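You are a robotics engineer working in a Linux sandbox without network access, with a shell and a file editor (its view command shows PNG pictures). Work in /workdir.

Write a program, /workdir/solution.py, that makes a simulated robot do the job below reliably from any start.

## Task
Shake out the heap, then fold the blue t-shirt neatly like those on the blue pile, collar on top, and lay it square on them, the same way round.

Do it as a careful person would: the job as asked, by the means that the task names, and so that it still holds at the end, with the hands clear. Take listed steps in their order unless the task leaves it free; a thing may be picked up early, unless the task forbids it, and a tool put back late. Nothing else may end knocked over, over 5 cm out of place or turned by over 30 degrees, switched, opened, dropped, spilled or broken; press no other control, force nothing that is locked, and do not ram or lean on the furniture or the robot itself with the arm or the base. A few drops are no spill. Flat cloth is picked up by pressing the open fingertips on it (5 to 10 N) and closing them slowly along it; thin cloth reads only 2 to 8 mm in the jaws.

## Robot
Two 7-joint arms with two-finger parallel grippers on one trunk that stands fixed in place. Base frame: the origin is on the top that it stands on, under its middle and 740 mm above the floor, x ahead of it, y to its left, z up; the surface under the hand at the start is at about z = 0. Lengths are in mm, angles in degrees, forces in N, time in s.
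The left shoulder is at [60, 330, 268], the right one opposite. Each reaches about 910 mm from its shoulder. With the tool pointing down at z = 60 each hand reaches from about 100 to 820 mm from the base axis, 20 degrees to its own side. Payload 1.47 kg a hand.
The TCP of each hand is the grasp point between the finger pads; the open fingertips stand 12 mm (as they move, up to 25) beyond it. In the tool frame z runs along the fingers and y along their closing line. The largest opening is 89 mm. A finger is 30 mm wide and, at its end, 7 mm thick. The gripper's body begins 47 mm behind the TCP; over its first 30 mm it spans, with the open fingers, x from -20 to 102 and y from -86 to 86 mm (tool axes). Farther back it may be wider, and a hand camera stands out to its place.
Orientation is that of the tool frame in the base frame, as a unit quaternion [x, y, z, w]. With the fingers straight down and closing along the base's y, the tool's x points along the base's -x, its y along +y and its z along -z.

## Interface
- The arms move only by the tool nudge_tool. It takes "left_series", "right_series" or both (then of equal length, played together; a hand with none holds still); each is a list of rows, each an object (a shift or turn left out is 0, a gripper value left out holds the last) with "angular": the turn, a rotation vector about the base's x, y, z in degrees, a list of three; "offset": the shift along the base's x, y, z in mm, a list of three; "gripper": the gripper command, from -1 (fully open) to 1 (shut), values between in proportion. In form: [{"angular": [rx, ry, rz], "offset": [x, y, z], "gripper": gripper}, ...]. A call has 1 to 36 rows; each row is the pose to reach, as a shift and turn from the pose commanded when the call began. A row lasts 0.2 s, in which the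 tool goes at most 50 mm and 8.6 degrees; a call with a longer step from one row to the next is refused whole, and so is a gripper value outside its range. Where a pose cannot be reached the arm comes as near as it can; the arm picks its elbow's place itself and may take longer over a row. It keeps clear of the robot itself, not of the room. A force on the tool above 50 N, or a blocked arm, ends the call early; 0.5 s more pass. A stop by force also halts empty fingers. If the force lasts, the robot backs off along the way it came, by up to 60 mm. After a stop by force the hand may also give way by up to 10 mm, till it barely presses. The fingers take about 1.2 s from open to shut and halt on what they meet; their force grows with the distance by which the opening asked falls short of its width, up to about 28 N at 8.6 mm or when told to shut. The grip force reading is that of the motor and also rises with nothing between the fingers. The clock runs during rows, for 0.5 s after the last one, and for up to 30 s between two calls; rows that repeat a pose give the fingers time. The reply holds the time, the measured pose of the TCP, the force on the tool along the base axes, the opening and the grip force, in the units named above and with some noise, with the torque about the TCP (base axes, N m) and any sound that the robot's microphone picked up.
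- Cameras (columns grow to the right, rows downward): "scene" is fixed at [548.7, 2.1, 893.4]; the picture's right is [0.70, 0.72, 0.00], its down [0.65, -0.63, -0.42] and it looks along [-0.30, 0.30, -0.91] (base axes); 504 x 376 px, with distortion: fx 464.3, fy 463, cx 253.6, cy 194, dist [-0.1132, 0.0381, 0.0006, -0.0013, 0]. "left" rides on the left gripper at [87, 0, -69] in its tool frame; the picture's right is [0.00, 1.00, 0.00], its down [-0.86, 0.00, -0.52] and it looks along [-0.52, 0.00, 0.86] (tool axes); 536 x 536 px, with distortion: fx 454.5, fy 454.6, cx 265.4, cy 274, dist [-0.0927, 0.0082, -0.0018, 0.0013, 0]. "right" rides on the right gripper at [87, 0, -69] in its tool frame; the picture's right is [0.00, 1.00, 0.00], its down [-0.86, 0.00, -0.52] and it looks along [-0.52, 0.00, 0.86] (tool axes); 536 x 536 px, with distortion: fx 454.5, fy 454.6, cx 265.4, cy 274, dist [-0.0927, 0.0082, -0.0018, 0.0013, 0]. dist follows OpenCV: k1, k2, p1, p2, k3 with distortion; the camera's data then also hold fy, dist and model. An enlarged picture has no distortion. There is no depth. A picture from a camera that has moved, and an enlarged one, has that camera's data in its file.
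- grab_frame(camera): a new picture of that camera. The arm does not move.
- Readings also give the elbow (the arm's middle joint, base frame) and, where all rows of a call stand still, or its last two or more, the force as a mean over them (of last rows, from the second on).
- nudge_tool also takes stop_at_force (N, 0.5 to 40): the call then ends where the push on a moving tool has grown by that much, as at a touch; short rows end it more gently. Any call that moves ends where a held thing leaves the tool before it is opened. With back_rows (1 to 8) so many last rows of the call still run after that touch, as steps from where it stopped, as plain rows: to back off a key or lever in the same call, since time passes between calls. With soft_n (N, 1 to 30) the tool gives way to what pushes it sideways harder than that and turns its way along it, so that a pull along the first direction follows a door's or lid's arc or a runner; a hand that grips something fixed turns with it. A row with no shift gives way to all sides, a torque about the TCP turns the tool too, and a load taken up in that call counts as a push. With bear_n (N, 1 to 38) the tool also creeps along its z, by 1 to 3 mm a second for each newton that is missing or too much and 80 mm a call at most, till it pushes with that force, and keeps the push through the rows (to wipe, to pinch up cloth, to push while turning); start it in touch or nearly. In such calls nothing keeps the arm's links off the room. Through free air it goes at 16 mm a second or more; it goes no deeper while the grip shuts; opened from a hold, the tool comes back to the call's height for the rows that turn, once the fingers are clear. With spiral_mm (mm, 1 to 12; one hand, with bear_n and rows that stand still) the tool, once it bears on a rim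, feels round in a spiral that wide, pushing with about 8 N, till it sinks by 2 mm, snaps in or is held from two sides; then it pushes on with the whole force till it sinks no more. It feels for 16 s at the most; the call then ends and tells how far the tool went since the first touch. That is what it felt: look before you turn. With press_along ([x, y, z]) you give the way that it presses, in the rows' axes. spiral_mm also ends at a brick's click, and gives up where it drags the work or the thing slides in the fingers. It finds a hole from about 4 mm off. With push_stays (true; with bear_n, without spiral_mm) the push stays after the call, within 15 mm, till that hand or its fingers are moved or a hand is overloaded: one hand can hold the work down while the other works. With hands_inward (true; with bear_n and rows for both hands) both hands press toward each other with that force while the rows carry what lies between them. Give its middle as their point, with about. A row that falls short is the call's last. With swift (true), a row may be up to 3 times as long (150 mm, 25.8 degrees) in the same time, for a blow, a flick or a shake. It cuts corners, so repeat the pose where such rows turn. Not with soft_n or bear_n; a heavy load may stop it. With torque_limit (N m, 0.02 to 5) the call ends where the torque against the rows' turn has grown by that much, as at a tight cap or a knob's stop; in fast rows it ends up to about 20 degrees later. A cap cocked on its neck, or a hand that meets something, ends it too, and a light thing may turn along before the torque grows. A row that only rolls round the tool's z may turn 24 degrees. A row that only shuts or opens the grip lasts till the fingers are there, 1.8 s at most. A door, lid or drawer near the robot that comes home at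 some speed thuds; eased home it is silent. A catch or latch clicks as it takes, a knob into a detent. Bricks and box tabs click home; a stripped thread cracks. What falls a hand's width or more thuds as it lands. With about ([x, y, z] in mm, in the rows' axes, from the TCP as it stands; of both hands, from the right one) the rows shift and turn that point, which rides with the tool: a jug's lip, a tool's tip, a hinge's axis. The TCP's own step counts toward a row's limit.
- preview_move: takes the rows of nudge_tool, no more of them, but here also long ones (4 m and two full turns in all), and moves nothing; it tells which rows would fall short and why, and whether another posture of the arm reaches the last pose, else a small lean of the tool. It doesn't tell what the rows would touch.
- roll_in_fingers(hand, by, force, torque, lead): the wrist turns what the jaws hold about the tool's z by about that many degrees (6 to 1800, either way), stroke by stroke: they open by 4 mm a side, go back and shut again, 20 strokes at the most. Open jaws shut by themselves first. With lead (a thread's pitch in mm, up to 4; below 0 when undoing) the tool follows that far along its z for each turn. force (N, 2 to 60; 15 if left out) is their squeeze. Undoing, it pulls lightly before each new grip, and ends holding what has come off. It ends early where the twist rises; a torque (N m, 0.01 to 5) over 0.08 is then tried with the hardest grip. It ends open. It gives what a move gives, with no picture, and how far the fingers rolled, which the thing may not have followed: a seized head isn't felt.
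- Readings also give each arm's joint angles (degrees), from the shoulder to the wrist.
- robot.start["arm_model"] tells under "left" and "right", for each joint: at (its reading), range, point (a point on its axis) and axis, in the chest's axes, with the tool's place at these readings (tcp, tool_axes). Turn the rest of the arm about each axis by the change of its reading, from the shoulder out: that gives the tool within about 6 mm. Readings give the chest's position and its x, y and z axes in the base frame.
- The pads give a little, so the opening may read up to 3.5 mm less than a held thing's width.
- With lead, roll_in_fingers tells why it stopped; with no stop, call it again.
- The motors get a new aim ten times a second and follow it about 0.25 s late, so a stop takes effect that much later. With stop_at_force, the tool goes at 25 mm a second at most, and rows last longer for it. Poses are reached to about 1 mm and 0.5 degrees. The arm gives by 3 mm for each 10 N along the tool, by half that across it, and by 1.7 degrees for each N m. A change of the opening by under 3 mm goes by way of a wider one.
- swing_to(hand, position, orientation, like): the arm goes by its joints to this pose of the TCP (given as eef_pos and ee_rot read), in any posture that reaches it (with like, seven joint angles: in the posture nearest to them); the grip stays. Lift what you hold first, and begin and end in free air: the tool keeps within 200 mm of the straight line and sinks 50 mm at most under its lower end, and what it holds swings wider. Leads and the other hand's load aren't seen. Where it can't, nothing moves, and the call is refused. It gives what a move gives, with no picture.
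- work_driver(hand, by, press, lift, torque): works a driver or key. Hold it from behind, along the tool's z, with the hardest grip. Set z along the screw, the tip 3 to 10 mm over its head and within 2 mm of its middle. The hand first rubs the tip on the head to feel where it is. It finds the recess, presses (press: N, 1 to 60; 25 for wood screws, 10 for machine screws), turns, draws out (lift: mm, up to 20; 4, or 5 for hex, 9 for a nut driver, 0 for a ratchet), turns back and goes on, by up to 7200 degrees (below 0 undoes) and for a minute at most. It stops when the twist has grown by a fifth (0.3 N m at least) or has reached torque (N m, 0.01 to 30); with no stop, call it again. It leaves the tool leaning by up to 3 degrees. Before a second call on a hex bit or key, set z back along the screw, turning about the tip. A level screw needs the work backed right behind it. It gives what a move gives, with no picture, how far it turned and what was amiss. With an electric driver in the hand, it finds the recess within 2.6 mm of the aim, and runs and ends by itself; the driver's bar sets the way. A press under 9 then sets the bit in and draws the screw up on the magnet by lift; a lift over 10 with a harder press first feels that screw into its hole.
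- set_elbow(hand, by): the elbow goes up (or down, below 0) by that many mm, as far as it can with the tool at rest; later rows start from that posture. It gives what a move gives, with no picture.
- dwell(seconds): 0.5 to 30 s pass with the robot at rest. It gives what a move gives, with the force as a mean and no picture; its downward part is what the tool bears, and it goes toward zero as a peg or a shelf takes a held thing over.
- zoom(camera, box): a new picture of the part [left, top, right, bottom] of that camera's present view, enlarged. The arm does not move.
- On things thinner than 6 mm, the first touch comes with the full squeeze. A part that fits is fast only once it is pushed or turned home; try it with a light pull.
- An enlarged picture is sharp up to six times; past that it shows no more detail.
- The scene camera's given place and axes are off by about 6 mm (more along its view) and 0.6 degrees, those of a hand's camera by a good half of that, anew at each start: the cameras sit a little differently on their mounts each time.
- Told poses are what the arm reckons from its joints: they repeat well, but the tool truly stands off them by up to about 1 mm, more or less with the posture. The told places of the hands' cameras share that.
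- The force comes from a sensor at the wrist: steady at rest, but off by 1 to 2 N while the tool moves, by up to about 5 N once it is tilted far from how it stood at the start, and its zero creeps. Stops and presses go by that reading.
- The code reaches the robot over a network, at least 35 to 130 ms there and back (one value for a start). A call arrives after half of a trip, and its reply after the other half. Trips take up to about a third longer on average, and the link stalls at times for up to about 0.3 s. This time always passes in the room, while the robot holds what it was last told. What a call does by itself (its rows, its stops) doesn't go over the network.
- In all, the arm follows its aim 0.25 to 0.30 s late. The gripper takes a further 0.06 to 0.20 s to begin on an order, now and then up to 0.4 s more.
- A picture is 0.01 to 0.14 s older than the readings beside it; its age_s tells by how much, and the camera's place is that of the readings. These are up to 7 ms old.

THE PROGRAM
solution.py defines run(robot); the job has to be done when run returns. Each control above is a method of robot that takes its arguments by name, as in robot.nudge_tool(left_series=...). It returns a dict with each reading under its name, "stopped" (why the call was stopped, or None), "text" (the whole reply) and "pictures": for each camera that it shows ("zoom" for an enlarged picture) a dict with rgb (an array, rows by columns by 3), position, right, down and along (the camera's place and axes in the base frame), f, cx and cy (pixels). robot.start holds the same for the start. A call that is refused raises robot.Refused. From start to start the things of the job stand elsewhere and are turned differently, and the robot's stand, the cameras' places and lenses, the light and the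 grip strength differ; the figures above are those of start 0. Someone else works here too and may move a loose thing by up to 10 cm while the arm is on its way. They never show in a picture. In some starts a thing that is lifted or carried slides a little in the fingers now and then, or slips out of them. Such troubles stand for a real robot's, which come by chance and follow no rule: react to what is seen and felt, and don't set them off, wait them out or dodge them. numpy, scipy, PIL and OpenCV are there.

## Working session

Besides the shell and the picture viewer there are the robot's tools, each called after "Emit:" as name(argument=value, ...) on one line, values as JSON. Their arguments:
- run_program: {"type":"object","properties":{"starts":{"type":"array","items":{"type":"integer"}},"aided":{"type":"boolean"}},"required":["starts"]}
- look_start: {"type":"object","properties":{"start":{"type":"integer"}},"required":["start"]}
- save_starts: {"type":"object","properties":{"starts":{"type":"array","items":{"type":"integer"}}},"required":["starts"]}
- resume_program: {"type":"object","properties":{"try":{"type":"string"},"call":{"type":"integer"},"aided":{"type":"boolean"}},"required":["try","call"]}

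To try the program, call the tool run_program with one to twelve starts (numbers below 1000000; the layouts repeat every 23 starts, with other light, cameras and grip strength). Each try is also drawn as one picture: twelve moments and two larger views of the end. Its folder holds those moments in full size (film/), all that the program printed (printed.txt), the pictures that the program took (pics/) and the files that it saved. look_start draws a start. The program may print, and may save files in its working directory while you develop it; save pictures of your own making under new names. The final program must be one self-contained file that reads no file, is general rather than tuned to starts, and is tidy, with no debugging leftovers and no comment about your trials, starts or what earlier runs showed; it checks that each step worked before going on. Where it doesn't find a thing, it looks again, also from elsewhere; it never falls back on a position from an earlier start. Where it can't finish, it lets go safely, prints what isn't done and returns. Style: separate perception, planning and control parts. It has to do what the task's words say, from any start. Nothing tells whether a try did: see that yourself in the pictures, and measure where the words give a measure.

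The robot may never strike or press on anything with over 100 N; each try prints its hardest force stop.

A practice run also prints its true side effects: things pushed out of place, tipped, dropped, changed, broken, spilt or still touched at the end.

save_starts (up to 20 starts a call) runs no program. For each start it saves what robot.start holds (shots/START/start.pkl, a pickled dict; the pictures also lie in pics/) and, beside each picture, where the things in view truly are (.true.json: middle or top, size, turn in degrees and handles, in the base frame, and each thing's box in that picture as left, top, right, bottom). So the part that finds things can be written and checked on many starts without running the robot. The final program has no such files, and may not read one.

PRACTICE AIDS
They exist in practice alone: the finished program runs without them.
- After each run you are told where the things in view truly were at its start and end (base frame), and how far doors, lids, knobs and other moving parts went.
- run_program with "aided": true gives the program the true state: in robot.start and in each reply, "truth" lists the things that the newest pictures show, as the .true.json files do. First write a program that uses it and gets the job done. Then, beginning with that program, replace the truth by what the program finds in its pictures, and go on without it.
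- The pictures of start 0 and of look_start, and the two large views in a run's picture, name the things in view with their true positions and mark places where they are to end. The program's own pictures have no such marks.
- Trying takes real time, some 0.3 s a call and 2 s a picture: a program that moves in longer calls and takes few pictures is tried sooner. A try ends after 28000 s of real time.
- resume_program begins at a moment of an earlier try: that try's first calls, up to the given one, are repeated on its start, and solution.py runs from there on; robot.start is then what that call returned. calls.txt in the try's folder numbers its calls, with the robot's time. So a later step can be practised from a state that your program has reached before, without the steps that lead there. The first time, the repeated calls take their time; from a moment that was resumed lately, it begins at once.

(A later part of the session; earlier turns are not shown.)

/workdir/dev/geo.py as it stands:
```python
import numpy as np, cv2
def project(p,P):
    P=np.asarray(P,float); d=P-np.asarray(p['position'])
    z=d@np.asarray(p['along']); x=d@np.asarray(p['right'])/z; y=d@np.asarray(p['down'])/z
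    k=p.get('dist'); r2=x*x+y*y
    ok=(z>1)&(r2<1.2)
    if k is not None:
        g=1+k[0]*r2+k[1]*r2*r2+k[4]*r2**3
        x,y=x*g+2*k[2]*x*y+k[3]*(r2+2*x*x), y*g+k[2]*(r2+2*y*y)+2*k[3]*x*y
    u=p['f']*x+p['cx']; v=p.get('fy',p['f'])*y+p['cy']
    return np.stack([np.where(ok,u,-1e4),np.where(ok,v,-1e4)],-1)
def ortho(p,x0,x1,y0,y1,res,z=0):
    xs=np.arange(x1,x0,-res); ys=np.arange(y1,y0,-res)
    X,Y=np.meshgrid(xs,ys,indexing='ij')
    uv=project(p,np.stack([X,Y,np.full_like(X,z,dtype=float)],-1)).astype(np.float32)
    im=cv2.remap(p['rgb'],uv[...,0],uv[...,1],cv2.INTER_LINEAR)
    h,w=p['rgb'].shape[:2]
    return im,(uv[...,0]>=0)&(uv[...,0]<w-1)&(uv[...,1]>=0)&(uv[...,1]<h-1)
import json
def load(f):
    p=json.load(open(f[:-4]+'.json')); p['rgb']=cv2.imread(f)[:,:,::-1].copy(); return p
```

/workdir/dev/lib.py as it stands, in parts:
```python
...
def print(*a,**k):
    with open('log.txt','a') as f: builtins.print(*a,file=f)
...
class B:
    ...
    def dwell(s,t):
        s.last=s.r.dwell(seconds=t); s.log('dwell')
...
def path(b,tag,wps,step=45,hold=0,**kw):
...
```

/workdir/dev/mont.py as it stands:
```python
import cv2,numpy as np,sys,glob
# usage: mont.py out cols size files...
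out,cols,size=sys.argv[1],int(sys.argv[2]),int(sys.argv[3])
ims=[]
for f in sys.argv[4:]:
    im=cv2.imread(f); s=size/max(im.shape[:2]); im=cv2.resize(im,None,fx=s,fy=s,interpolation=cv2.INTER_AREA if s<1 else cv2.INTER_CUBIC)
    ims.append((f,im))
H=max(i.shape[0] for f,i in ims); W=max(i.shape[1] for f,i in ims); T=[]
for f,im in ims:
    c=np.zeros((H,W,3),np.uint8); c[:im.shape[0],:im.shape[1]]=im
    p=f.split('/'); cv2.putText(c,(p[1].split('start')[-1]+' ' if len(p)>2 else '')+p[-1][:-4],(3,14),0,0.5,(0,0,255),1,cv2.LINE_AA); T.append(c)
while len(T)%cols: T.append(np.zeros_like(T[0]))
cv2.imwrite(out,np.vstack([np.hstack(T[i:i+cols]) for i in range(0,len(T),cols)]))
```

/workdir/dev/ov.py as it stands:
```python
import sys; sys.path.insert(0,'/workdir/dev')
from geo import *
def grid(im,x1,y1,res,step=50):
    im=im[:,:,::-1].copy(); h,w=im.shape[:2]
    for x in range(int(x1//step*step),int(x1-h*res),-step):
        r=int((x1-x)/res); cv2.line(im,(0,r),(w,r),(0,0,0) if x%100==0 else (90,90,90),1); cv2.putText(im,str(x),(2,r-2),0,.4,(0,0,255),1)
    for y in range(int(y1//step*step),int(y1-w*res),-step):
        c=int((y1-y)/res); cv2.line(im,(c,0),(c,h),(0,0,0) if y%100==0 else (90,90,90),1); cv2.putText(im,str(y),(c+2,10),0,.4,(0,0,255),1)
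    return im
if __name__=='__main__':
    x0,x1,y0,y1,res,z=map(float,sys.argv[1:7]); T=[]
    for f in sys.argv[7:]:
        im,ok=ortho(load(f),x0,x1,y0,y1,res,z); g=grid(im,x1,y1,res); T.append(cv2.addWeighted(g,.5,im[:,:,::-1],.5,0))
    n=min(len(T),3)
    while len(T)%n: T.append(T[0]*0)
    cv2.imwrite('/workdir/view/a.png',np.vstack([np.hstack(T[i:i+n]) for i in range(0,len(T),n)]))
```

View /workdir/view/a.png

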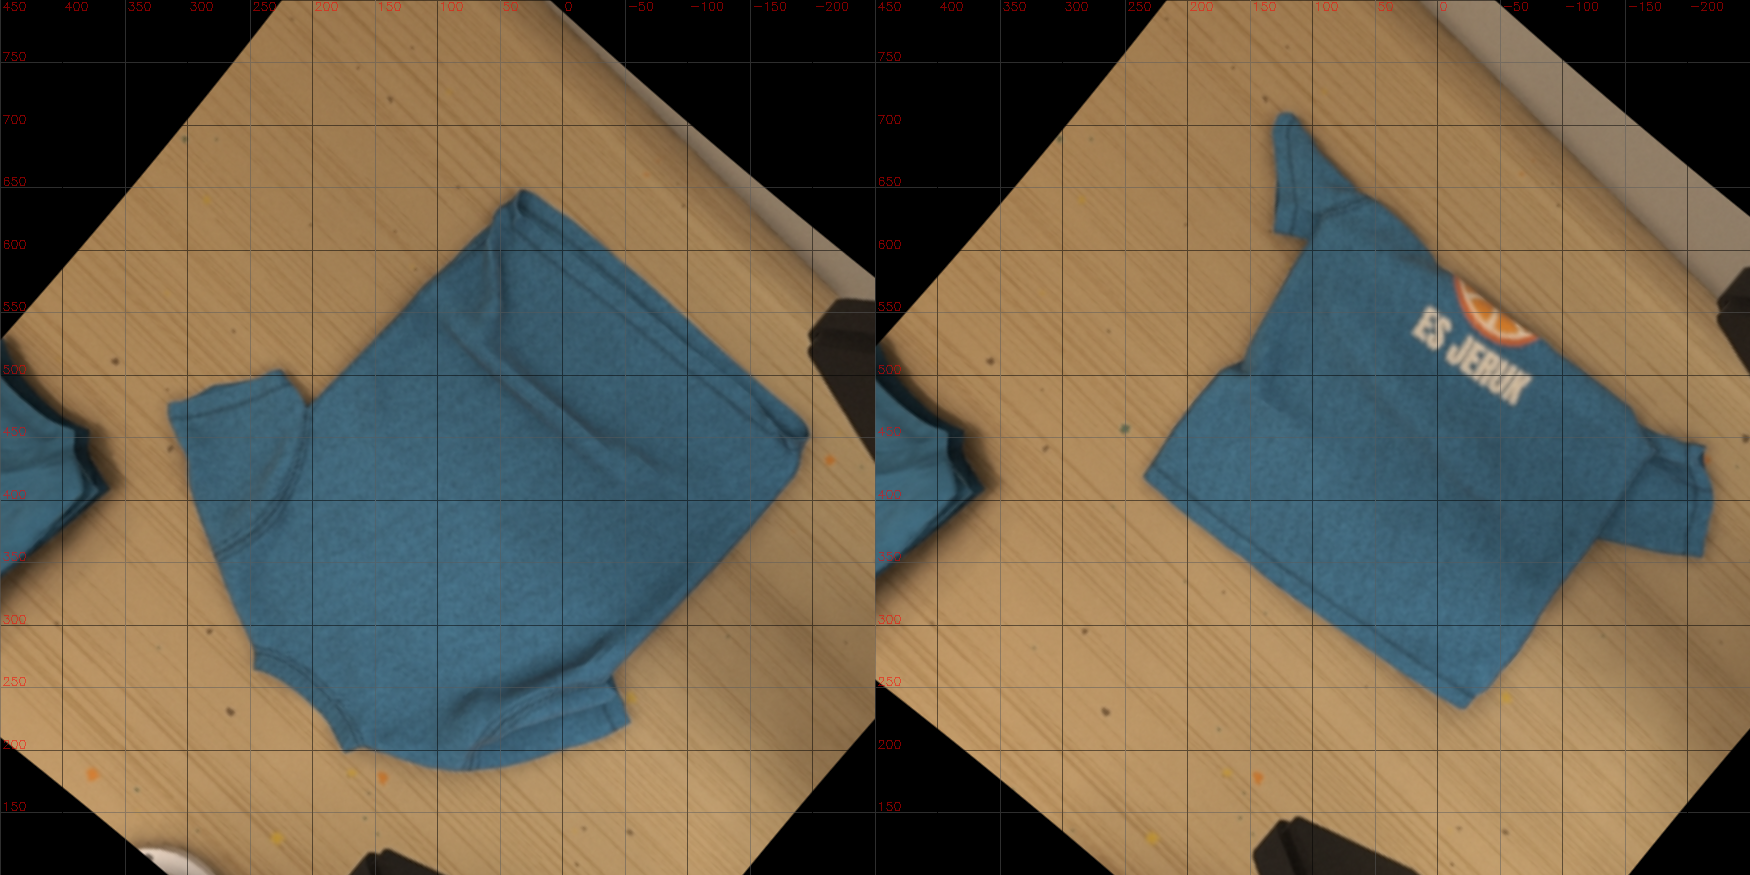

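```bash
cd /workdir; cat > dev/ctl.py <<'E'
import os, time, builtins, numpy as np
from scipy.spatial.transform import Rotation as Rot
from kin import Arm
def log(*a):
    with open('log.txt','a') as f: builtins.print(*a,file=f)
def runno(): return int(os.getcwd().split('/')[-1].split('_')[0])
def startno(): return int(os.getcwd().split('start')[-1].split('_')[0])
H=('left','right')
SH={'left':np.array([60,330.]),'right':np.array([60,-330.])}
DOWN=Rot.from_quat([0,1,0,0])
def unit(v): v=np.array(v,float); return v/np.linalg.norm(v)
def az(v): return float(np.degrees(np.arctan2(v[1],v[0])))
def dirv(a): return np.array([np.cos(np.radians(a)),np.sin(np.radians(a))])
def AW(a,w): return (a*np.array([1,1.])+(548-w)*np.array([1,-1.]))/np.sqrt(2)
def tip(gap): return np.sqrt(55**2-(gap/2-9)**2)-30
def leanrot(l): return Rot.from_rotvec([l[1],-l[0],0],degrees=True)
def pose(xy,z,yaw,gap,lean=(0,0)): return np.array([xy[0],xy[1],z,yaw,lean[0],lean[1],gap],float)
def rot(p): return leanrot(p[4:6])*Rot.from_euler('z',p[3],degrees=True)*DOWN
def tippose(xy,z,yaw,gap,lean=(0,0)):
    p=pose(xy,z,yaw,gap,lean); p[:3]-=rot(p).apply([0,0,tip(gap)]); return p
def but(p,**k):
    p=p.copy()
    for n,v in k.items():
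        if n=='dz': p[2]+=v
        elif n=='by': p[:len(v)]+=v
        elif n=='back': p[:3]-=rot(p).apply([0,0,v])
        else: p[{'xy':slice(0,2),'z':2,'yaw':3,'lean':slice(4,6),'gap':6}[n]]=v
    return p
def pick_yaw(h,xy,closing,pref=-170):
    mid=az(np.array(xy[:2])-SH[h])+pref; y=closing-90
    return y+180*np.round((mid-y)/180)
class C:
    def __init__(s,robot):
        s.r=robot; s.last=robot.start; s.t0=time.time(); s.truth=None; s.pile=None
        if 'left_eef_pos' not in s.last: s.last=robot.dwell(seconds=0.5)
        s.gap={h:(s.last[h+'_finger_gap'] if s.last[h+'_finger_gap']>15 else 0) for h in H}
        s.tr(robot.start)
    def at(s,h):
        p=np.array(s.last[h+'_eef_pos']); R=Rot.from_quat(s.last[h+'_ee_rot']); z=R.apply([0,0,1])
        l=np.degrees(np.arccos(np.clip(-z[2],-1,1)))*z[:2]/max(np.hypot(*z[:2]),1e-9)
        y=az((leanrot(l).inv()*R).apply([-1,0,0])); mid=az(p[:2]-200*z[:2]-SH[h])-180
        return pose(p,p[2],y+360*np.round((mid-y)/360),s.gap[h],l)
    def note(s,tag):
        l=s.last
        extra=[x for x in l['text'].split('\n') if not any(x.startswith(k) for k in('left_','right_','time','chest','left joints','right joints'))]
        log(f"[{time.time()-s.t0:6.1f}] t={l['time']} {tag} stop={l['stopped']} {extra}")
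        if l['stopped'] or extra: print(l['time'],tag,l['stopped'],extra)
        for h in H: log('    ',h[0],s.at(h).round().astype(int).tolist(),'F',l[h+'_wrist_force'],'gap',l[h+'_finger_gap'],'J',[int(j) for j in l[h+'_joint angles']])
    def tr(s,l):
        for t in l.get('truth',[]) or []:
            if t['name']=='blue t-shirt':
                s.truth=t; log('     T',{k:v for k,v in t.items() if k not in('name','box')})
            elif t['name']=='folded blue t-shirt' and t['centre'][2]>25: s.pile=t
    def look(s,c):
        l=s.r.grab_frame(camera=c); log('look',c); s.tr(l); return l['pictures'][c]
    def go(s,tag,*wps,step=45,hold=0,**kw):
        hands=[h for h in H if any(h in w for w in wps)]
        cur={h:s.at(h) for h in hands}; seq=[]
        for w in wps:
            goal={h:w.get(h,cur[h]) for h in hands}; n=w.get('n',1)
            for h in hands:
                d=goal[h]-cur[h]
                n=max(n,int(np.ceil(np.linalg.norm(d[:3])/w.get('step',step))),int(np.ceil(np.linalg.norm(d[3:6])/(24 if kw.get('swift') else 8))))
            seq+=[{h:cur[h]+(goal[h]-cur[h])*i/n for h in hands} for i in range(1,n+1)]; cur=goal
        seq+=[seq[-1]]*hold
        while seq:
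            o={h:s.at(h) for h in hands}; k=0
            while k<min(36,len(seq)) and all((rot(seq[k][h])*rot(o[h]).inv()).magnitude()<2.9 for h in hands): k+=1
            part,seq=seq[:k],seq[k:]
            ser={h+'_series':[{'offset':(e[h][:3]-o[h][:3]).tolist(),'angular':(rot(e[h])*rot(o[h]).inv()).as_rotvec(degrees=True).tolist(),'gripper':float(np.clip(1-2*e[h][6]/89,-1,1))} for e in part] for h in hands}
            s.last=s.r.nudge_tool(**ser,**kw)
            for h in hands: s.gap[h]=part[-1][h][6]
            s.note(tag)
    def pinch(s,hands,force=6,n=5):
        ser={}
        for h in hands:
            g=1-2*s.gap[h]/89; gs=[g]*2+[float(x) for x in np.linspace(g,1,n+1)[1:]]+[1,1]
            ser[h+'_series']=[{'gripper':x,'angular':[0,0,0.3*(i%2)]} for i,x in enumerate(gs)]; s.gap[h]=0
        s.last=s.r.nudge_tool(bear_n=force,**ser); s.note('pinch')
    def reach(s,tag,goals,zsafe=130):
        o={h:s.at(h) for h in goals}
        up={h:but(o[h],z=max(o[h][2],zsafe)) for h in goals}
        s.go(tag,*([up] if any(o[h][2]<zsafe-5 for h in goals) else []),{h:but(p,z=max(p[2],zsafe)) for h,p in goals.items()},*([goals] if any(p[2]<zsafe for p in goals.values()) else []))
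def viewpose(xy,height,yaw):
    p=pose(xy,height,yaw,89,31.1*dirv(yaw+180)); p[:3]-=rot(p).apply([87,0,-69]); return p
E
cat > solution.py <<'E'
import sys; sys.path.insert(0,'/workdir/dev')
from ctl import *
def run(robot):
    c=C(robot); v=runno()%2
    O=np.array([232,210.]); S=np.array([.736,-.678]); T=np.array([.678,.736])
    X=lambda s,t:O+S*s+T*t
    def view(h=480):
        c.reach('view',{'left':viewpose(X(220,0),h,-130),'right':pose([330,-250],250,-150,50)}); return c.look('left')
    def side(sg,pts,rest):
        g=34; yaw={h:pick_yaw(h,X(*pts[h]),az(T)) for h in H}
        c.reach('over',{h:tippose(X(pts[h][0],sg*pts[h][1]),6,yaw[h],g) for h in H})
        c.pinch(H); wps=[]
        for a in (30,60,90,120,150,170,180):
            w={'n':2}
            for h in H:
                s,t=rest[h]; r=t-92
                if a>90: r-=8*(a-90)/90
                lean=T*sg*(0 if v==0 else max(0,a-60)/120*35)
                w[h]=tippose(X(s,sg*(92+r*np.cos(np.radians(a)))),r*np.sin(np.radians(a))*(.85 if r>100 else 1)+(12 if v==0 else 16)*a/180,yaw[h],0,lean)
            wps.append(w)
        c.go('fold',*wps)
        c.go('open',{**{h:but(c.at(h),gap=20) for h in H},'n':3},{h:but(c.at(h),gap=20,by=-T*sg*20,back=15) for h in H},{h:but(c.at(h),gap=20,by=-T*sg*30,back=100) for h in H})
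    side(1,{'left':(122,222),'right':(410,150)},{'left':(122,208),'right':(410,136)})
    view()
    side(-1,{'left':(150,185),'right':(410,152)},{'left':(130,200),'right':(410,138)})
    view()
E
```

```text
(no output)
```

Emit:
resume_program(try="runs/009_start71", call=24, aided=true)

```text
start 71: the program ran to its end; ended at 94 s after 12 calls; force stops 0; side effects: none; picture: runs/011_start71/film.png
truly, at the start (base frame, mm): blue t-shirt middle [531.0, 228.0, 36.0], its own corners (two of the hem, then the upper outer ends) [[475.0, 283.0, 2.0], [534.0, 241.0, 2.0], [501.0, 129.0, 1.0], [550.0, 326.0, 1.0]], the middle of its top edge [582.0, 161.0, 5.0], 19% lying open; folded blue t-shirt middle [404.0, 491.0, 31.0], turned -135.0 degrees; folded blue t-shirt middle [413.0, 486.0, 10.0], turned -137.0 degrees
truly, at the end (base frame, mm): blue t-shirt middle [388.0, 68.0, 8.0], its own corners (two of the hem, then the upper outer ends) [[567.0, -49.0, 10.0], [511.0, -116.0, 9.0], [344.0, 128.0, 20.0], [289.0, 115.0, 15.0]], the middle of its top edge [242.0, 207.0, 2.0], 57% lying open; folded blue t-shirt middle [404.0, 491.0, 31.0], turned -135.0 degrees; folded blue t-shirt middle [413.0, 486.0, 10.0], turned -137.0 degrees
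93.2 open None ['right hand out of reach, approached as far as the arm can: row 7 (row 7: the arm is stretched; short by 23.0 mm and 0.0 degrees)']
94.1 view None ['right hand out of reach, approached as far as the arm can: row 1 (row 1: the arm is stretched; short by 21.0 mm and 0.0 degrees)']
```

Emit:
resume_program(try="runs/009_start71", call=24, aided=true)

```text
start 71: the program ran to its end; ended at 93 s after 12 calls; force stops 0; side effects: none; picture: runs/012_start71/film.png
truly, at the start (base frame, mm): blue t-shirt middle [531.0, 228.0, 36.0], its own corners (two of the hem, then the upper outer ends) [[475.0, 283.0, 2.0], [534.0, 241.0, 2.0], [501.0, 129.0, 1.0], [550.0, 326.0, 1.0]], the middle of its top edge [582.0, 161.0, 5.0], 19% lying open; folded blue t-shirt middle [404.0, 491.0, 31.0], turned -135.0 degrees; folded blue t-shirt middle [413.0, 486.0, 10.0], turned -137.0 degrees
truly, at the end (base frame, mm): blue t-shirt middle [382.0, 60.0, 8.0], its own corners (two of the hem, then the upper outer ends) [[557.0, -56.0, 13.0], [512.0, -124.0, 13.0], [343.0, 127.0, 20.0], [289.0, 104.0, 15.0]], the middle of its top edge [236.0, 201.0, 2.0], 56% lying open
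```

```bash
cd /workdir; ls -d runs/01[1-9]*; ls -l --time-style=full-iso runs/01[12]*/log.txt runs/01[12]*/solution.py; cat runs/011*/log.txt | cut -c1-300
```

```text
runs/011_start71
runs/012_start71
-rw-r--r-- 1 agent agent 3519 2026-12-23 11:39:01.562137046 +0000 runs/011_start71/log.txt
-rw-r--r-- 1 agent agent 1361 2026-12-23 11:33:26.908679110 +0000 runs/011_start71/solution.py
-rw-r--r-- 1 agent agent 3244 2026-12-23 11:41:36.890496224 +0000 runs/012_start71/log.txt
-rw-r--r-- 1 agent agent 1361 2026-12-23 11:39:32.226342312 +0000 runs/012_start71/solution.py
     T {'centre': [387.0, 71.0, 5.0], 'corners': [[461.0, 316.0, 2.0], [185.0, 78.0, 10.0], [443.0, -188.0, 5.0], [642.0, 37.0, 6.0]], 'top_z': 32.0, 'own_corners': [[636.0, 40.0, 15.0], [443.0, -179.0, 18.0], [221.0, -37.0, 1.0], [461.0, 316.0, 2.0]], 'lies_open': 0.93, 'neck': [235.0, 205.0, 2.0]}
[   4.0] t=65.2 over stop=None []
     l [472, 291, 31, -223, 0, 0, 34] F [0.1, 0.2, 0.4] gap 34.3 J [1, 11, 3, 141, -1, 27, -36]
     r [636, 42, 30, -223, 0, 0, 34] F [0.2, 0.0, 0.2] gap 33.9 J [47, 60, -26, 62, 25, 62, 63]
[  16.0] t=67.7 pinch stop=None []
     l [474, 290, 28, -223, 0, 0, 0] F [-1.3, -0.5, 6.0] gap 4.3 J [1, 12, 3, 140, -1, 26, -36]
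     r [637, 42, 28, -222, 0, 0, 0] F [-1.3, -0.6, 6.6] gap 3.5 J [47, 60, -26, 62, 26, 62, 63]
[  37.7] t=71.9 fold stop=None []
     l [299, 107, 33, -223, 23, 26, 0] F [0.4, -0.6, 0.7] gap 3.9 J [11, 11, 48, 147, -54, 54, 62]
     r [561, -38, 31, -223, 24, 26, 0] F [0.1, 0.0, 0.4] gap 3.1 J [22, 31, 13, 115, 98, 1, -23]
[  48.2] t=75.3 open stop=None []
     l [241, 42, 115, -223, 23, 26, 20] F [0.3, -0.3, -0.1] gap 19.9 J [17, 0, 58, 138, -32, 65, 52]
     r [504, -102, 113, -223, 24, 26, 20] F [0.1, -0.3, -0.2] gap 20.3 J [18, 6, 13, 138, 80, 7, -3]
[  50.3] t=79.4 view stop=None []
     l [368, 31, 376, -130, 20, 24, 89] F [0.0, -0.6, 0.1] gap 88.5 J [-4, -8, 60, 100, -22, 92, 105]
     r [330, -249, 250, -150, 0, 0, 50] F [-0.1, 0.3, -0.2] gap 50.3 J [12, -39, 3, 147, 2, 72, -15]
look left
     T {'centre': [373.0, 54.0, 7.0], 'corners': [[298.0, 258.0, 8.0], [186.0, 65.0, 9.0], [451.0, -182.0, 4.0], [617.0, -13.0, 10.0]], 'top_z': 34.0, 'own_corners': [[565.0, -45.0, 10.0], [452.0, -173.0, 18.0], [222.0, -38.0, 1.0], [286.0, 114.0, 20.0]], 'lies_open': 0.72, 'neck': [239.0, 206.0, 2.
[  59.9] t=84.6 over stop=None []
     l [217, -28, 30, -222, 0, 0, 34] F [-0.4, 0.2, 0.4] gap 33.9 J [23, 11, 41, 145, -16, 27, 35]
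     r [430, -180, 30, -222, 0, 0, 34] F [0.2, 0.3, -0.1] gap 33.9 J [0, 10, 20, 143, -7, 27, 70]
[  73.8] t=87.1 pinch stop=None []
     l [218, -29, 27, -222, 1, 0, 0] F [0.3, 1.7, 6.8] gap 3.1 J [24, 12, 39, 145, -18, 26, 37]
     r [432, -180, 27, -222, 0, 0, 0] F [0.7, 0.9, 5.4] gap 2.3 J [0, 11, 20, 143, -8, 26, 70]
[  90.5] t=90.5 fold stop=None []
     l [342, 140, 33, -223, -24, -26, 0] F [-0.2, 0.4, 0.3] gap 2.7 J [8, 11, 9, 142, 40, 50, -58]
     r [505, -99, 32, -223, -24, -26, 0] F [-0.1, 0.4, -0.2] gap 1.2 J [21, 50, 15, 77, -19, 89, 84]
[ 103.9] t=93.2 open stop=None ['right hand out of reach, approached as far as the arm can: row 7 (row 7: the arm is stretched; short by 23.0 mm and 0.0 degrees)']
     l [401, 204, 115, -223, -24, -26, 20] F [-0.1, -0.1, -0.5] gap 19.5 J [2, 6, 2, 131, 28, 68, -55]
     r [554, -44, 96, -223, -24, -26, 20] F [-0.3, 0.3, -0.4] gap 19.9 J [32, 74, 10, 22, -17, 118, 77]
[ 105.3] t=94.1 view stop=None ['right hand out of reach, approached as far as the arm can: row 1 (row 1: the arm is stretched; short by 21.0 mm and 0.0 degrees)']
     l [401, 203, 130, -223, -24, -26, 89] F [0.1, -0.5, -0.4] gap 19.5 J [2, 4, 2, 130, 28, 70, -54]
     r [552, -45, 108, -223, -24, -26, 50] F [-0.3, 0.1, -0.3] gap 19.9 J [32, 72, 6, 23, -13, 119, 76]
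look left
     T {'centre': [388.0, 68.0, 8.0], 'corners': [[302.0, 260.0, 8.0], [199.0, 121.0, 11.0], [493.0, -161.0, 7.0], [618.0, -16.0, 11.0]], 'top_z': 36.0, 'own_corners': [[567.0, -49.0, 10.0], [511.0, -116.0, 9.0], [344.0, 128.0, 20.0], [289.0, 115.0, 15.0]], 'lies_open': 0.57, 'neck': [242.0, 207.0, 
```

```bash
cd /workdir; ls runs/011_start71/pics runs/012_start71/pics; python3 dev/mont.py view/a.png 2 700 $(ls runs/011_start71/pics/*_left.png | tail -2) $(ls runs/012_start71/pics/*_left.png | tail -2)
```

```text
runs/011_start71/pics:
034_left.json
034_left.png
043_left.json
043_left.png
051_left.json
051_left.png

runs/012_start71/pics:
035_left.json
035_left.png
043_left.json
043_left.png
052_left.json
052_left.png
```

View /workdir/view/a.png

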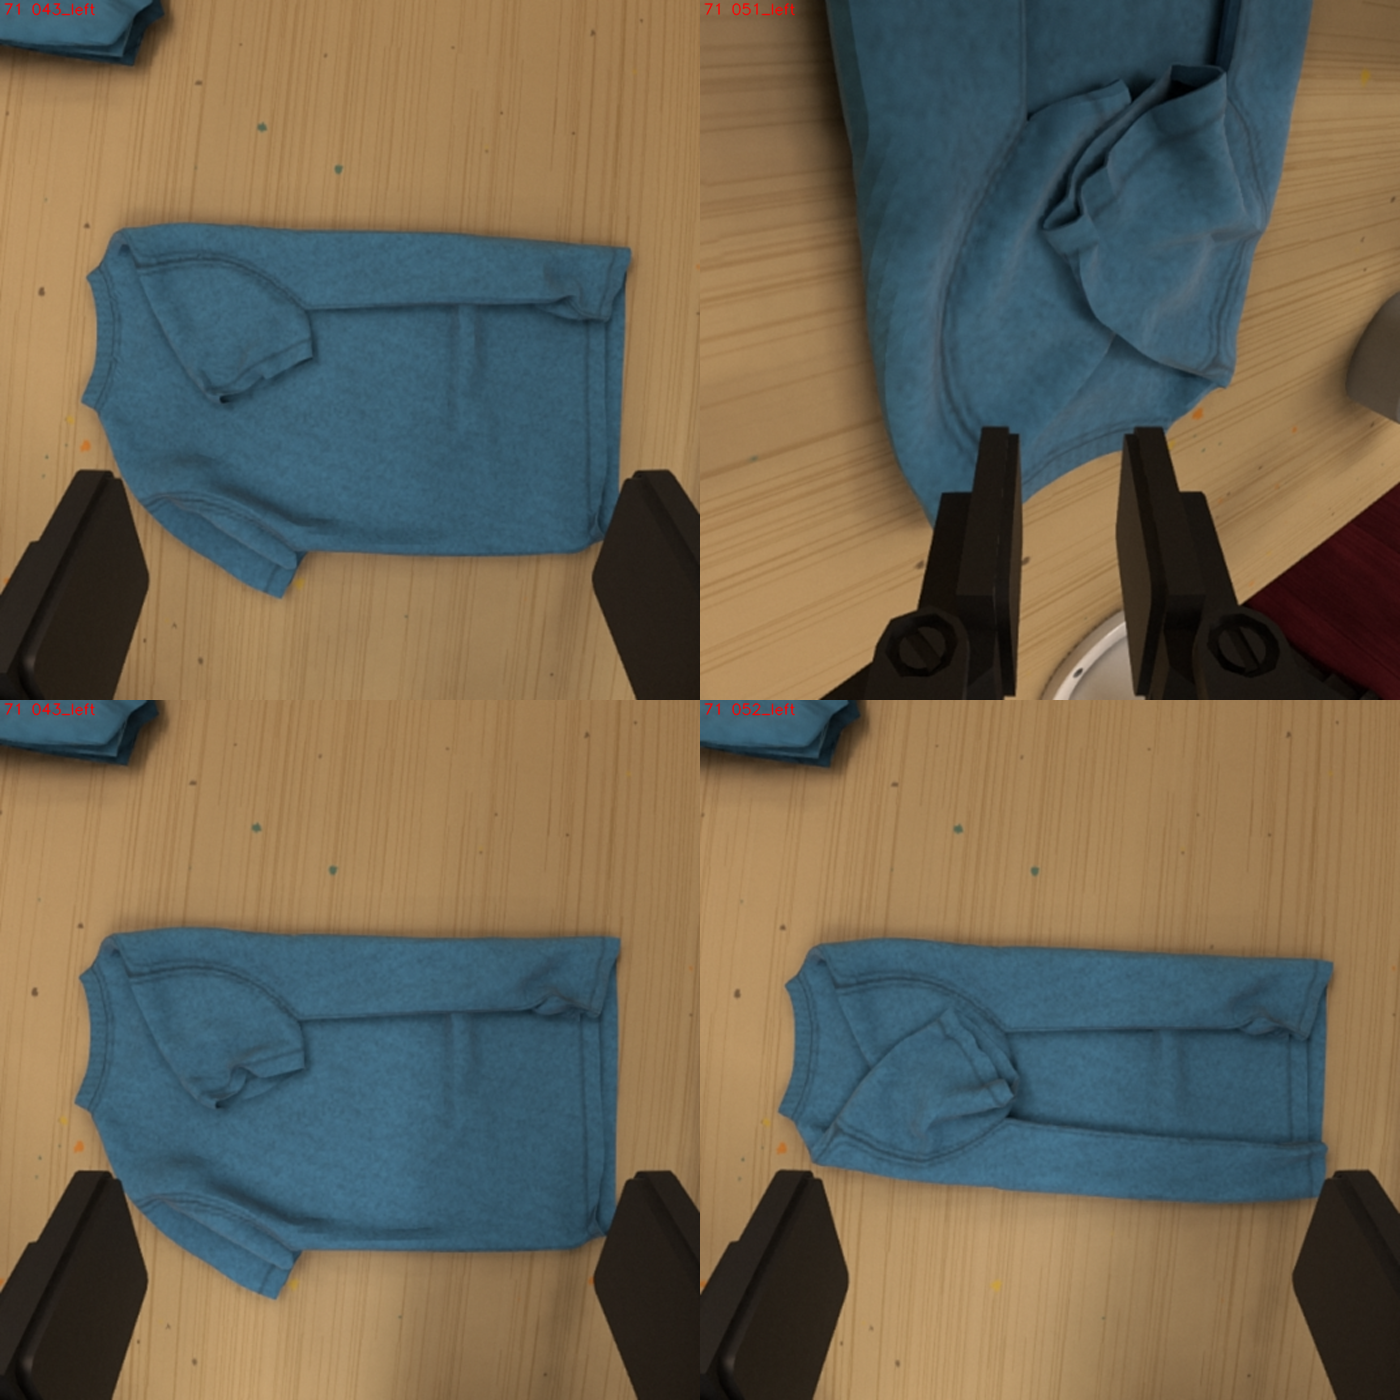

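```bash
cd /workdir; python3 dev/ov.py 150 650 -200 300 0.6 8 runs/012_start71/pics/052_left.png; cat runs/012_start71/calls.txt | tail -3
```

```text
34 89.6 s nudge_tool
35 92.8 s nudge_tool
36 92.9 s grab_frame
```

View /workdir/view/a.png

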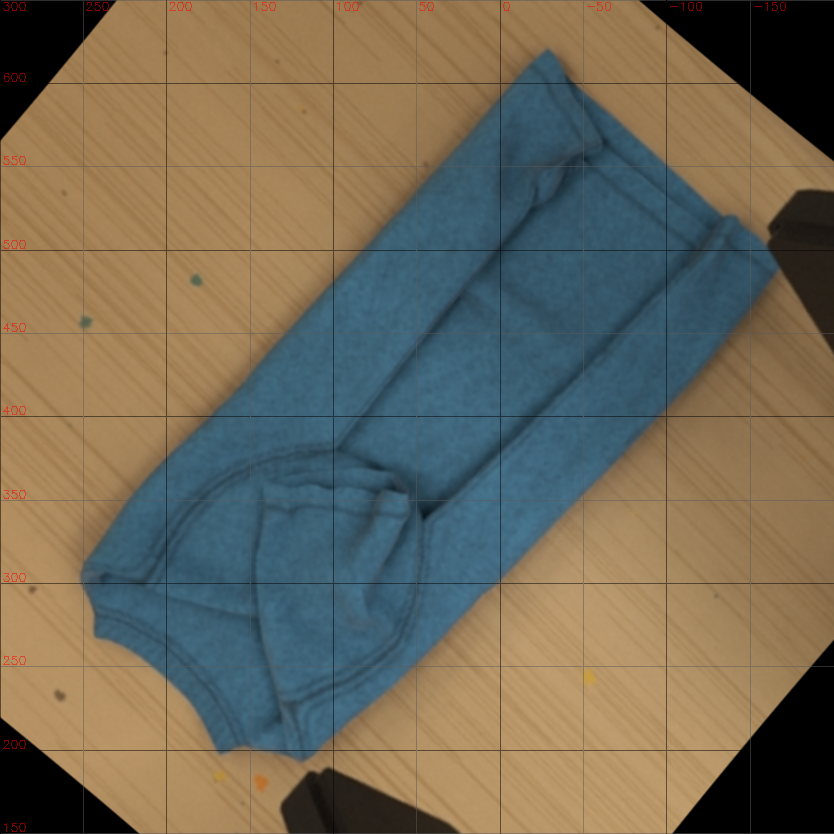

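```bash
cd /workdir; cat > solution.py <<'E'
import sys; sys.path.insert(0,'/workdir/dev')
from ctl import *
def run(robot):
    c=C(robot); v=runno()%2
    O=np.array([234,205.]); S=unit([.728,-.686]); T=np.array([-S[1],S[0]])
    X=lambda s,t:O+S*s+T*t
    def view(xy,h=400):
        c.reach('view',{'left':viewpose(xy,h,-130),'right':pose([330,-250],250,-150,50)}); return c.look('left')
    F=222
    if v==1: pts={'left':(45,84),'right':(45,-84)}; cl=az(T); g=34; ln={'left':-T*10,'right':T*10}; s0=45
    else: pts={'left':(20,0)}; cl=az(S); g=40; ln={'left':T*0}; s0=28
    hs=list(pts); yaw={h:pick_yaw(h,X(F,pts[h][1]),cl) for h in hs}
    c.reach('over',{h:tippose(X(*pts[h]),18,yaw[h],g) for h in hs})
    c.pinch(hs); wps=[]
    for a in (25,50,75,100,125,150,170,180):
        r=F-s0
        wps.append({'n':2,**{h:tippose(X(F-r*np.cos(np.radians(a)),pts[h][1]*.97),r*np.sin(np.radians(a))*.8+6+14*a/180,yaw[h],0) for h in hs}})
    c.go('fold',*wps)
    c.go('open',{**{h:but(c.at(h),gap=20) for h in hs},'n':3},{h:but(c.at(h),gap=20,by=S*15,back=15) for h in hs},{h:but(c.at(h),gap=20,by=S*25,back=100) for h in hs})
    view(X(330,0))
    P=np.array([404,491.]); D=dirv(135); h='left'
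    # fold end from the true outline
    k=np.array(c.truth['corners'])[:,:2]; sf=np.sort((k-O)@S)[:2].mean(); log('fold at',sf)
    g=44 if v==1 else 60; yaw=pick_yaw(h,X(sf,0),az(S),-140)
    c.reach('over',{h:tippose(X(sf+g/2-10,0),30,yaw,g)})
    c.pinch([h]); y2=yaw+(az(-D)-az(S))
    c.go('lift',{h:tippose(X(sf+30,0),100,yaw,0),'n':4},{h:tippose(X(sf+120,0),250,yaw,0),'n':6})
    c.look('right')
    E=P-D*114
    c.go('carry',{h:tippose(E-D*70,245,y2,0),'step':35},hold=2)
    c.look('scene')
    c.go('lay',{h:tippose(E+D*20,225,y2,0),'step':25},{h:tippose(E+D*170,85,y2,0),'step':25},{h:tippose(E+D*215,52,y2,0),'step':15})
    c.go('open',{h:but(c.at(h),gap=35),'n':4},{h:but(c.at(h),gap=35,back=100)})
    view(P)
E
```

```text
(no output)
```

Emit:
resume_program(try="runs/012_start71", call=36, aided=true)

```text
start 71: the program ran to its end; ended at 130 s after 16 calls; force stops 0; side effects: none; picture: runs/013_start71/film.png
truly, at the start (base frame, mm): blue t-shirt middle [531.0, 228.0, 36.0], its own corners (two of the hem, then the upper outer ends) [[475.0, 283.0, 2.0], [534.0, 241.0, 2.0], [501.0, 129.0, 1.0], [550.0, 326.0, 1.0]], the middle of its top edge [582.0, 161.0, 5.0], 19% lying open; folded blue t-shirt middle [404.0, 491.0, 31.0], turned -135.0 degrees; folded blue t-shirt middle [413.0, 486.0, 10.0], turned -137.0 degrees
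truly, at the end (base frame, mm): blue t-shirt middle [472.0, -28.0, 15.0], its own corners (two of the hem, then the upper outer ends) [[555.0, -55.0, 7.0], [514.0, -121.0, 13.0], [478.0, -33.0, 5.0], [469.0, -68.0, 8.0]], the middle of its top edge [498.0, -53.0, 40.0], 28% lying open; folded blue t-shirt middle [404.0, 491.0, 31.0], turned -135.0 degrees; folded blue t-shirt middle [413.0, 486.0, 10.0], turned -137.0 degrees
```

Emit:
resume_program(try="runs/012_start71", call=36, aided=true)

```text
start 71: the program ran to its end; ended at 126 s after 16 calls; force stops 0; side effects: none; picture: runs/014_start71/film.png
truly, at the start (base frame, mm): blue t-shirt middle [531.0, 228.0, 36.0], its own corners (two of the hem, then the upper outer ends) [[475.0, 283.0, 2.0], [534.0, 241.0, 2.0], [501.0, 129.0, 1.0], [550.0, 326.0, 1.0]], the middle of its top edge [582.0, 161.0, 5.0], 19% lying open; folded blue t-shirt middle [404.0, 491.0, 31.0], turned -135.0 degrees; folded blue t-shirt middle [413.0, 486.0, 10.0], turned -137.0 degrees
truly, at the end (base frame, mm): blue t-shirt middle [382.0, 60.0, 8.0], its own corners (two of the hem, then the upper outer ends) [[557.0, -56.0, 13.0], [512.0, -124.0, 13.0], [343.0, 127.0, 20.0], [289.0, 104.0, 15.0]], the middle of its top edge [236.0, 201.0, 2.0], 56% lying open; folded blue t-shirt middle [404.0, 491.0, 31.0], turned -135.0 degrees; folded blue t-shirt middle [413.0, 486.0, 10.0], turned -137.0 degrees
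```

```bash
cd /workdir; cat runs/013*/log.txt | cut -c1-250;  python3 dev/mont.py view/a.png 4 480 $(ls runs/013_start71/pics/*.png | tail -4) $(ls runs/014_start71/pics/*.png | tail -4)
```

```text
     T {'centre': [382.0, 60.0, 8.0], 'corners': [[296.0, 251.0, 10.0], [193.0, 126.0, 6.0], [491.0, -163.0, 13.0], [612.0, -23.0, 14.0]], 'top_z': 39.0, 'own_corners': [[557.0, -56.0, 13.0], [512.0, -124.0, 13.0], [343.0, 127.0, 20.0], [289.0, 104.0
[   6.0] t=96.7 over stop=None []
     l [324, 235, 42, -224, 0, 0, 34] F [0.7, 0.5, 0.4] gap 33.5 J [12, -12, 8, 166, 3, 25, -26]
     r [209, 114, 42, -44, 0, 0, 34] F [0.5, 0.1, -0.1] gap 34.3 J [96, 19, -24, 128, 13, 34, -74]
[  23.7] t=99.1 pinch stop=None []
     l [325, 234, 32, -223, 0, 0, 0] F [0.4, -0.2, 2.6] gap 2.0 J [11, -9, 9, 167, 3, 22, -25]
     r [209, 114, 30, -43, 1, 0, 0] F [-0.1, -0.6, 4.4] gap 3.9 J [95, 21, -23, 128, 14, 32, -75]
[  71.6] t=103.1 fold stop=None []
     l [580, -9, 44, -223, 0, 0, 0] F [0.2, -0.5, 1.1] gap 1.6 J [23, 42, 12, 88, -10, 50, -4]
     r [469, -130, 43, -44, 0, 0, 0] F [-0.5, 0.0, 1.4] gap 3.9 J [67, 20, -40, 130, 23, 35, -127]
[  85.7] t=105.7 open stop=None []
     l [598, -26, 143, -223, 0, 0, 20] F [-0.1, 0.1, 0.3] gap 19.5 J [24, 39, 13, 75, -9, 65, -5]
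     r [487, -146, 143, -44, 0, 0, 20] F [-0.2, 0.2, -0.7] gap 19.9 J [72, 8, -50, 125, 8, 49, -119]
[  90.7] t=109.7 view stop=None []
     l [450, -51, 296, -130, 20, 24, 89] F [0.1, -0.1, 0.6] gap 88.9 J [58, 18, -1, 85, -29, 86, 111]
     r [330, -250, 250, -150, 0, 0, 50] F [0.0, -0.1, -0.5] gap 49.5 J [45, -42, -23, 146, -16, 74, 2]
look left
     T {'centre': [472.0, -29.0, 15.0], 'corners': [[466.0, 106.0, 28.0], [344.0, -53.0, 20.0], [491.0, -165.0, 8.0], [611.0, -21.0, 14.0]], 'top_z': 68.0, 'own_corners': [[555.0, -55.0, 7.0], [514.0, -121.0, 13.0], [478.0, -33.0, 5.0], [469.0, -68.0
fold at 246.86741882630602
[  95.0] t=112.0 over stop=None []
     l [422, 28, 53, -133, 0, 1, 44] F [0.4, -0.3, -0.1] gap 43.7 J [42, 16, -2, 127, 0, 35, 86]
     r [330, -250, 250, -150, 0, 0, 50] F [0.1, -0.1, 0.1] gap 49.5 J [45, -42, -23, 146, -16, 74, 2]
[ 107.8] t=114.4 pinch stop=None []
     l [422, 28, 42, -133, 0, 1, 0] F [-0.1, 0.0, 0.7] gap 0.0 J [42, 18, -2, 127, 0, 34, 86]
     r [330, -250, 250, -150, 0, 0, 50] F [-0.2, 0.1, -0.2] gap 49.5 J [45, -42, -23, 146, -16, 74, 2]
[ 113.3] t=117.0 lift stop=None []
     l [501, -46, 274, -133, 0, 0, 0] F [-0.2, 0.3, 0.2] gap 0.0 J [41, 20, -1, 82, 0, 76, 86]
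     r [330, -250, 250, -150, 0, 0, 50] F [-0.5, -0.2, -0.2] gap 49.5 J [45, -42, -23, 146, -16, 74, 2]
look right
     T {'centre': [472.0, -28.0, 15.0], 'corners': [[465.0, 106.0, 28.0], [344.0, -53.0, 20.0], [491.0, -165.0, 8.0], [611.0, -21.0, 14.0]], 'top_z': 68.0, 'own_corners': [[555.0, -55.0, 7.0], [514.0, -121.0, 13.0], [478.0, -33.0, 5.0], [469.0, -68.0
[ 116.4] t=120.5 carry stop=None []
     l [534, 361, 269, -135, 0, 0, 0] F [0.2, -0.3, 0.4] gap 0.0 J [15, 0, -19, 110, 0, 69, 41]
     r [330, -250, 250, -150, 0, 0, 50] F [-0.5, -0.2, -0.3] gap 49.5 J [45, -42, -23, 146, -16, 74, 2]
look scene
     T {'centre': [472.0, -28.0, 15.0], 'corners': [[465.0, 106.0, 28.0], [344.0, -53.0, 20.0], [491.0, -165.0, 8.0], [611.0, -21.0, 14.0]], 'top_z': 68.0, 'own_corners': [[555.0, -55.0, 7.0], [514.0, -121.0, 13.0], [478.0, -33.0, 5.0], [469.0, -68.0
[ 120.0] t=124.6 lay stop=None []
     l [333, 562, 77, -135, 0, 0, 0] F [0.3, 0.2, 0.4] gap 0.0 J [2, -7, -43, 151, -8, 34, 11]
     r [330, -250, 250, -150, 0, 0, 50] F [0.0, 0.3, -0.2] gap 49.5 J [45, -42, -23, 146, -16, 74, 2]
[ 121.6] t=127.7 open stop=None []
     l [333, 562, 177, -135, 0, 0, 35] F [0.1, 0.3, -0.2] gap 34.7 J [0, -23, -37, 143, -17, 55, 18]
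     r [330, -250, 250, -150, 0, 0, 50] F [-0.3, 0.2, -0.6] gap 49.5 J [45, -42, -23, 146, -16, 74, 2]
[ 123.7] t=129.9 view stop=None []
     l [378, 461, 296, -130, 20, 24, 89] F [0.5, 0.0, 0.2] gap 88.9 J [-6, -47, -5, 153, -29, 52, 53]
     r [329, -250, 250, -150, 0, 0, 50] F [0.2, 0.0, -0.5] gap 49.5 J [45, -43, -23, 146, -16, 74, 2]
look left
     T {'centre': [472.0, -28.0, 15.0], 'corners': [[465.0, 106.0, 28.0], [344.0, -53.0, 20.0], [491.0, -165.0, 8.0], [611.0, -21.0, 14.0]], 'top_z': 68.0, 'own_corners': [[555.0, -55.0, 7.0], [514.0, -121.0, 13.0], [478.0, -33.0, 5.0], [469.0, -68.0
```

View /workdir/view/a.png

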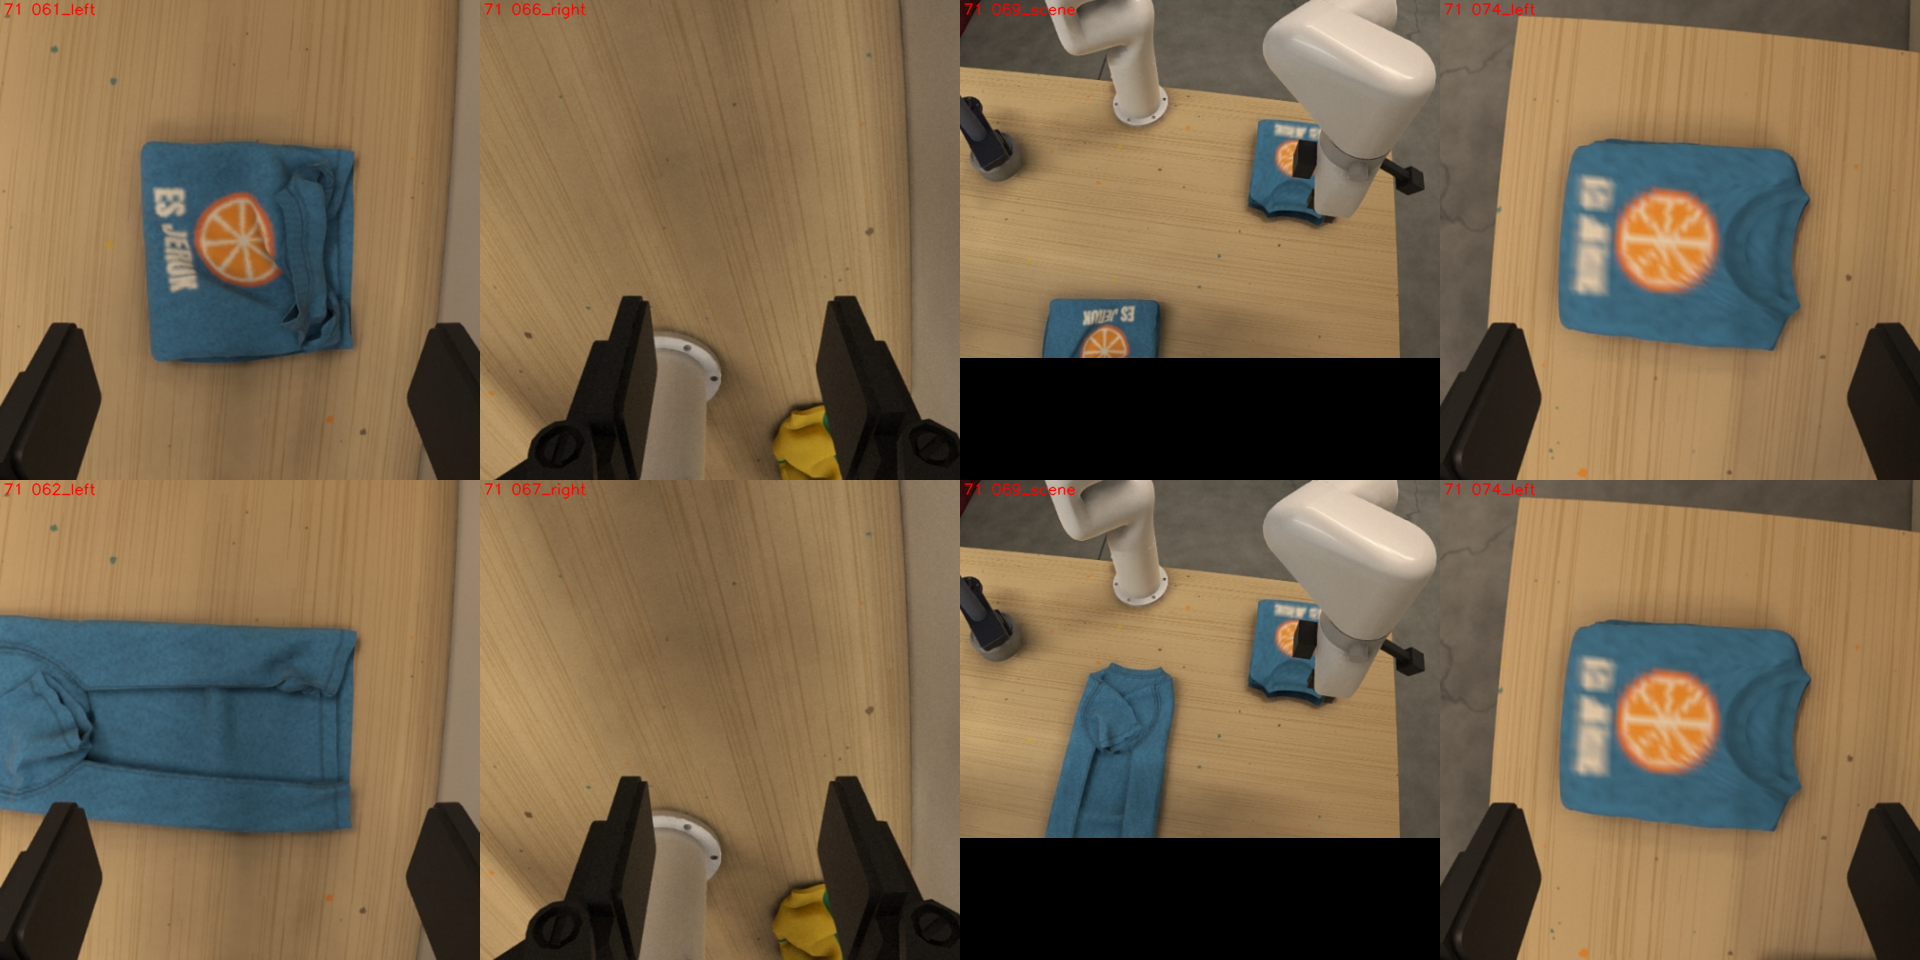

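```bash
cd /workdir; cat > solution.py <<'E'
import sys; sys.path.insert(0,'/workdir/dev')
from ctl import *
def run(robot):
    c=C(robot); v=runno()%2
    O=np.array([234,205.]); S=unit([.728,-.686]); T=np.array([-S[1],S[0]])
    X=lambda s,t:O+S*s+T*t
    def view(xy,h=400):
        c.reach('view',{'left':viewpose(xy,h,-130),'right':pose([330,-250],250,-150,50)}); return c.look('left')
    if v==1: pts={'left':(420,84),'right':(420,-84)}; cl=az(T); g=34; s0=420
    else: pts={'left':(430,0)}; cl=az(S); g=34; s0=415
    s1=2*229-s0+45; F=(s0+s1)/2; r=s0-F
    hs=list(pts); yaw={h:pick_yaw(h,X(F,pts[h][1]),cl) for h in hs}
    c.reach('over',{h:tippose(X(*pts[h]),7,yaw[h],g) for h in hs})
    c.pinch(hs); wps=[]
    for a in (25,50,75,100,125,150,170,180):
        wps.append({'n':2,**{h:tippose(X(F+r*np.cos(np.radians(a)),pts[h][1]*.97),r*np.sin(np.radians(a))*.8+6+18*a/180,yaw[h],0) for h in hs}})
    c.go('fold',*wps)
    c.go('open',{**{h:but(c.at(h),gap=20) for h in hs},'n':3},{h:but(c.at(h),gap=20,by=-S*15,back=15) for h in hs},{h:but(c.at(h),gap=20,by=-S*25,back=100) for h in hs})
    view(X(120,0))
    P=np.array([404,491.]); D=dirv(135); h='left'
    k=np.array(c.truth['corners'])[:,:2]; sf=np.sort((k-O)@S)[2:].mean(); log('fold at',sf)
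    g=44 if v==1 else 60; yaw=pick_yaw(h,X(sf,0),az(S),-140)
    c.reach('over',{h:tippose(X(sf-g/2+8,0),9,yaw,g)})
    c.pinch([h]); y2=yaw+(az(-D)-az(S))
    c.go('lift',{h:tippose(X(sf-30,0),100,yaw,0),'n':4},{h:tippose(X(sf-120,0),250,yaw,0),'n':6})
    c.look('scene')
    E=P-D*114
    c.go('carry',{h:tippose(E-D*70,245,y2,0),'step':35},hold=2)
    c.look('scene')
    c.go('lay',{h:tippose(E+D*20,225,y2,0),'step':25},{h:tippose(E+D*170,85,y2,0),'step':25},{h:tippose(E+D*215,52,y2,0),'step':15})
    c.go('open',{h:but(c.at(h),gap=35),'n':4},{h:but(c.at(h),gap=35,back=100)})
    view(P)
E
```

```text
(no output)
```

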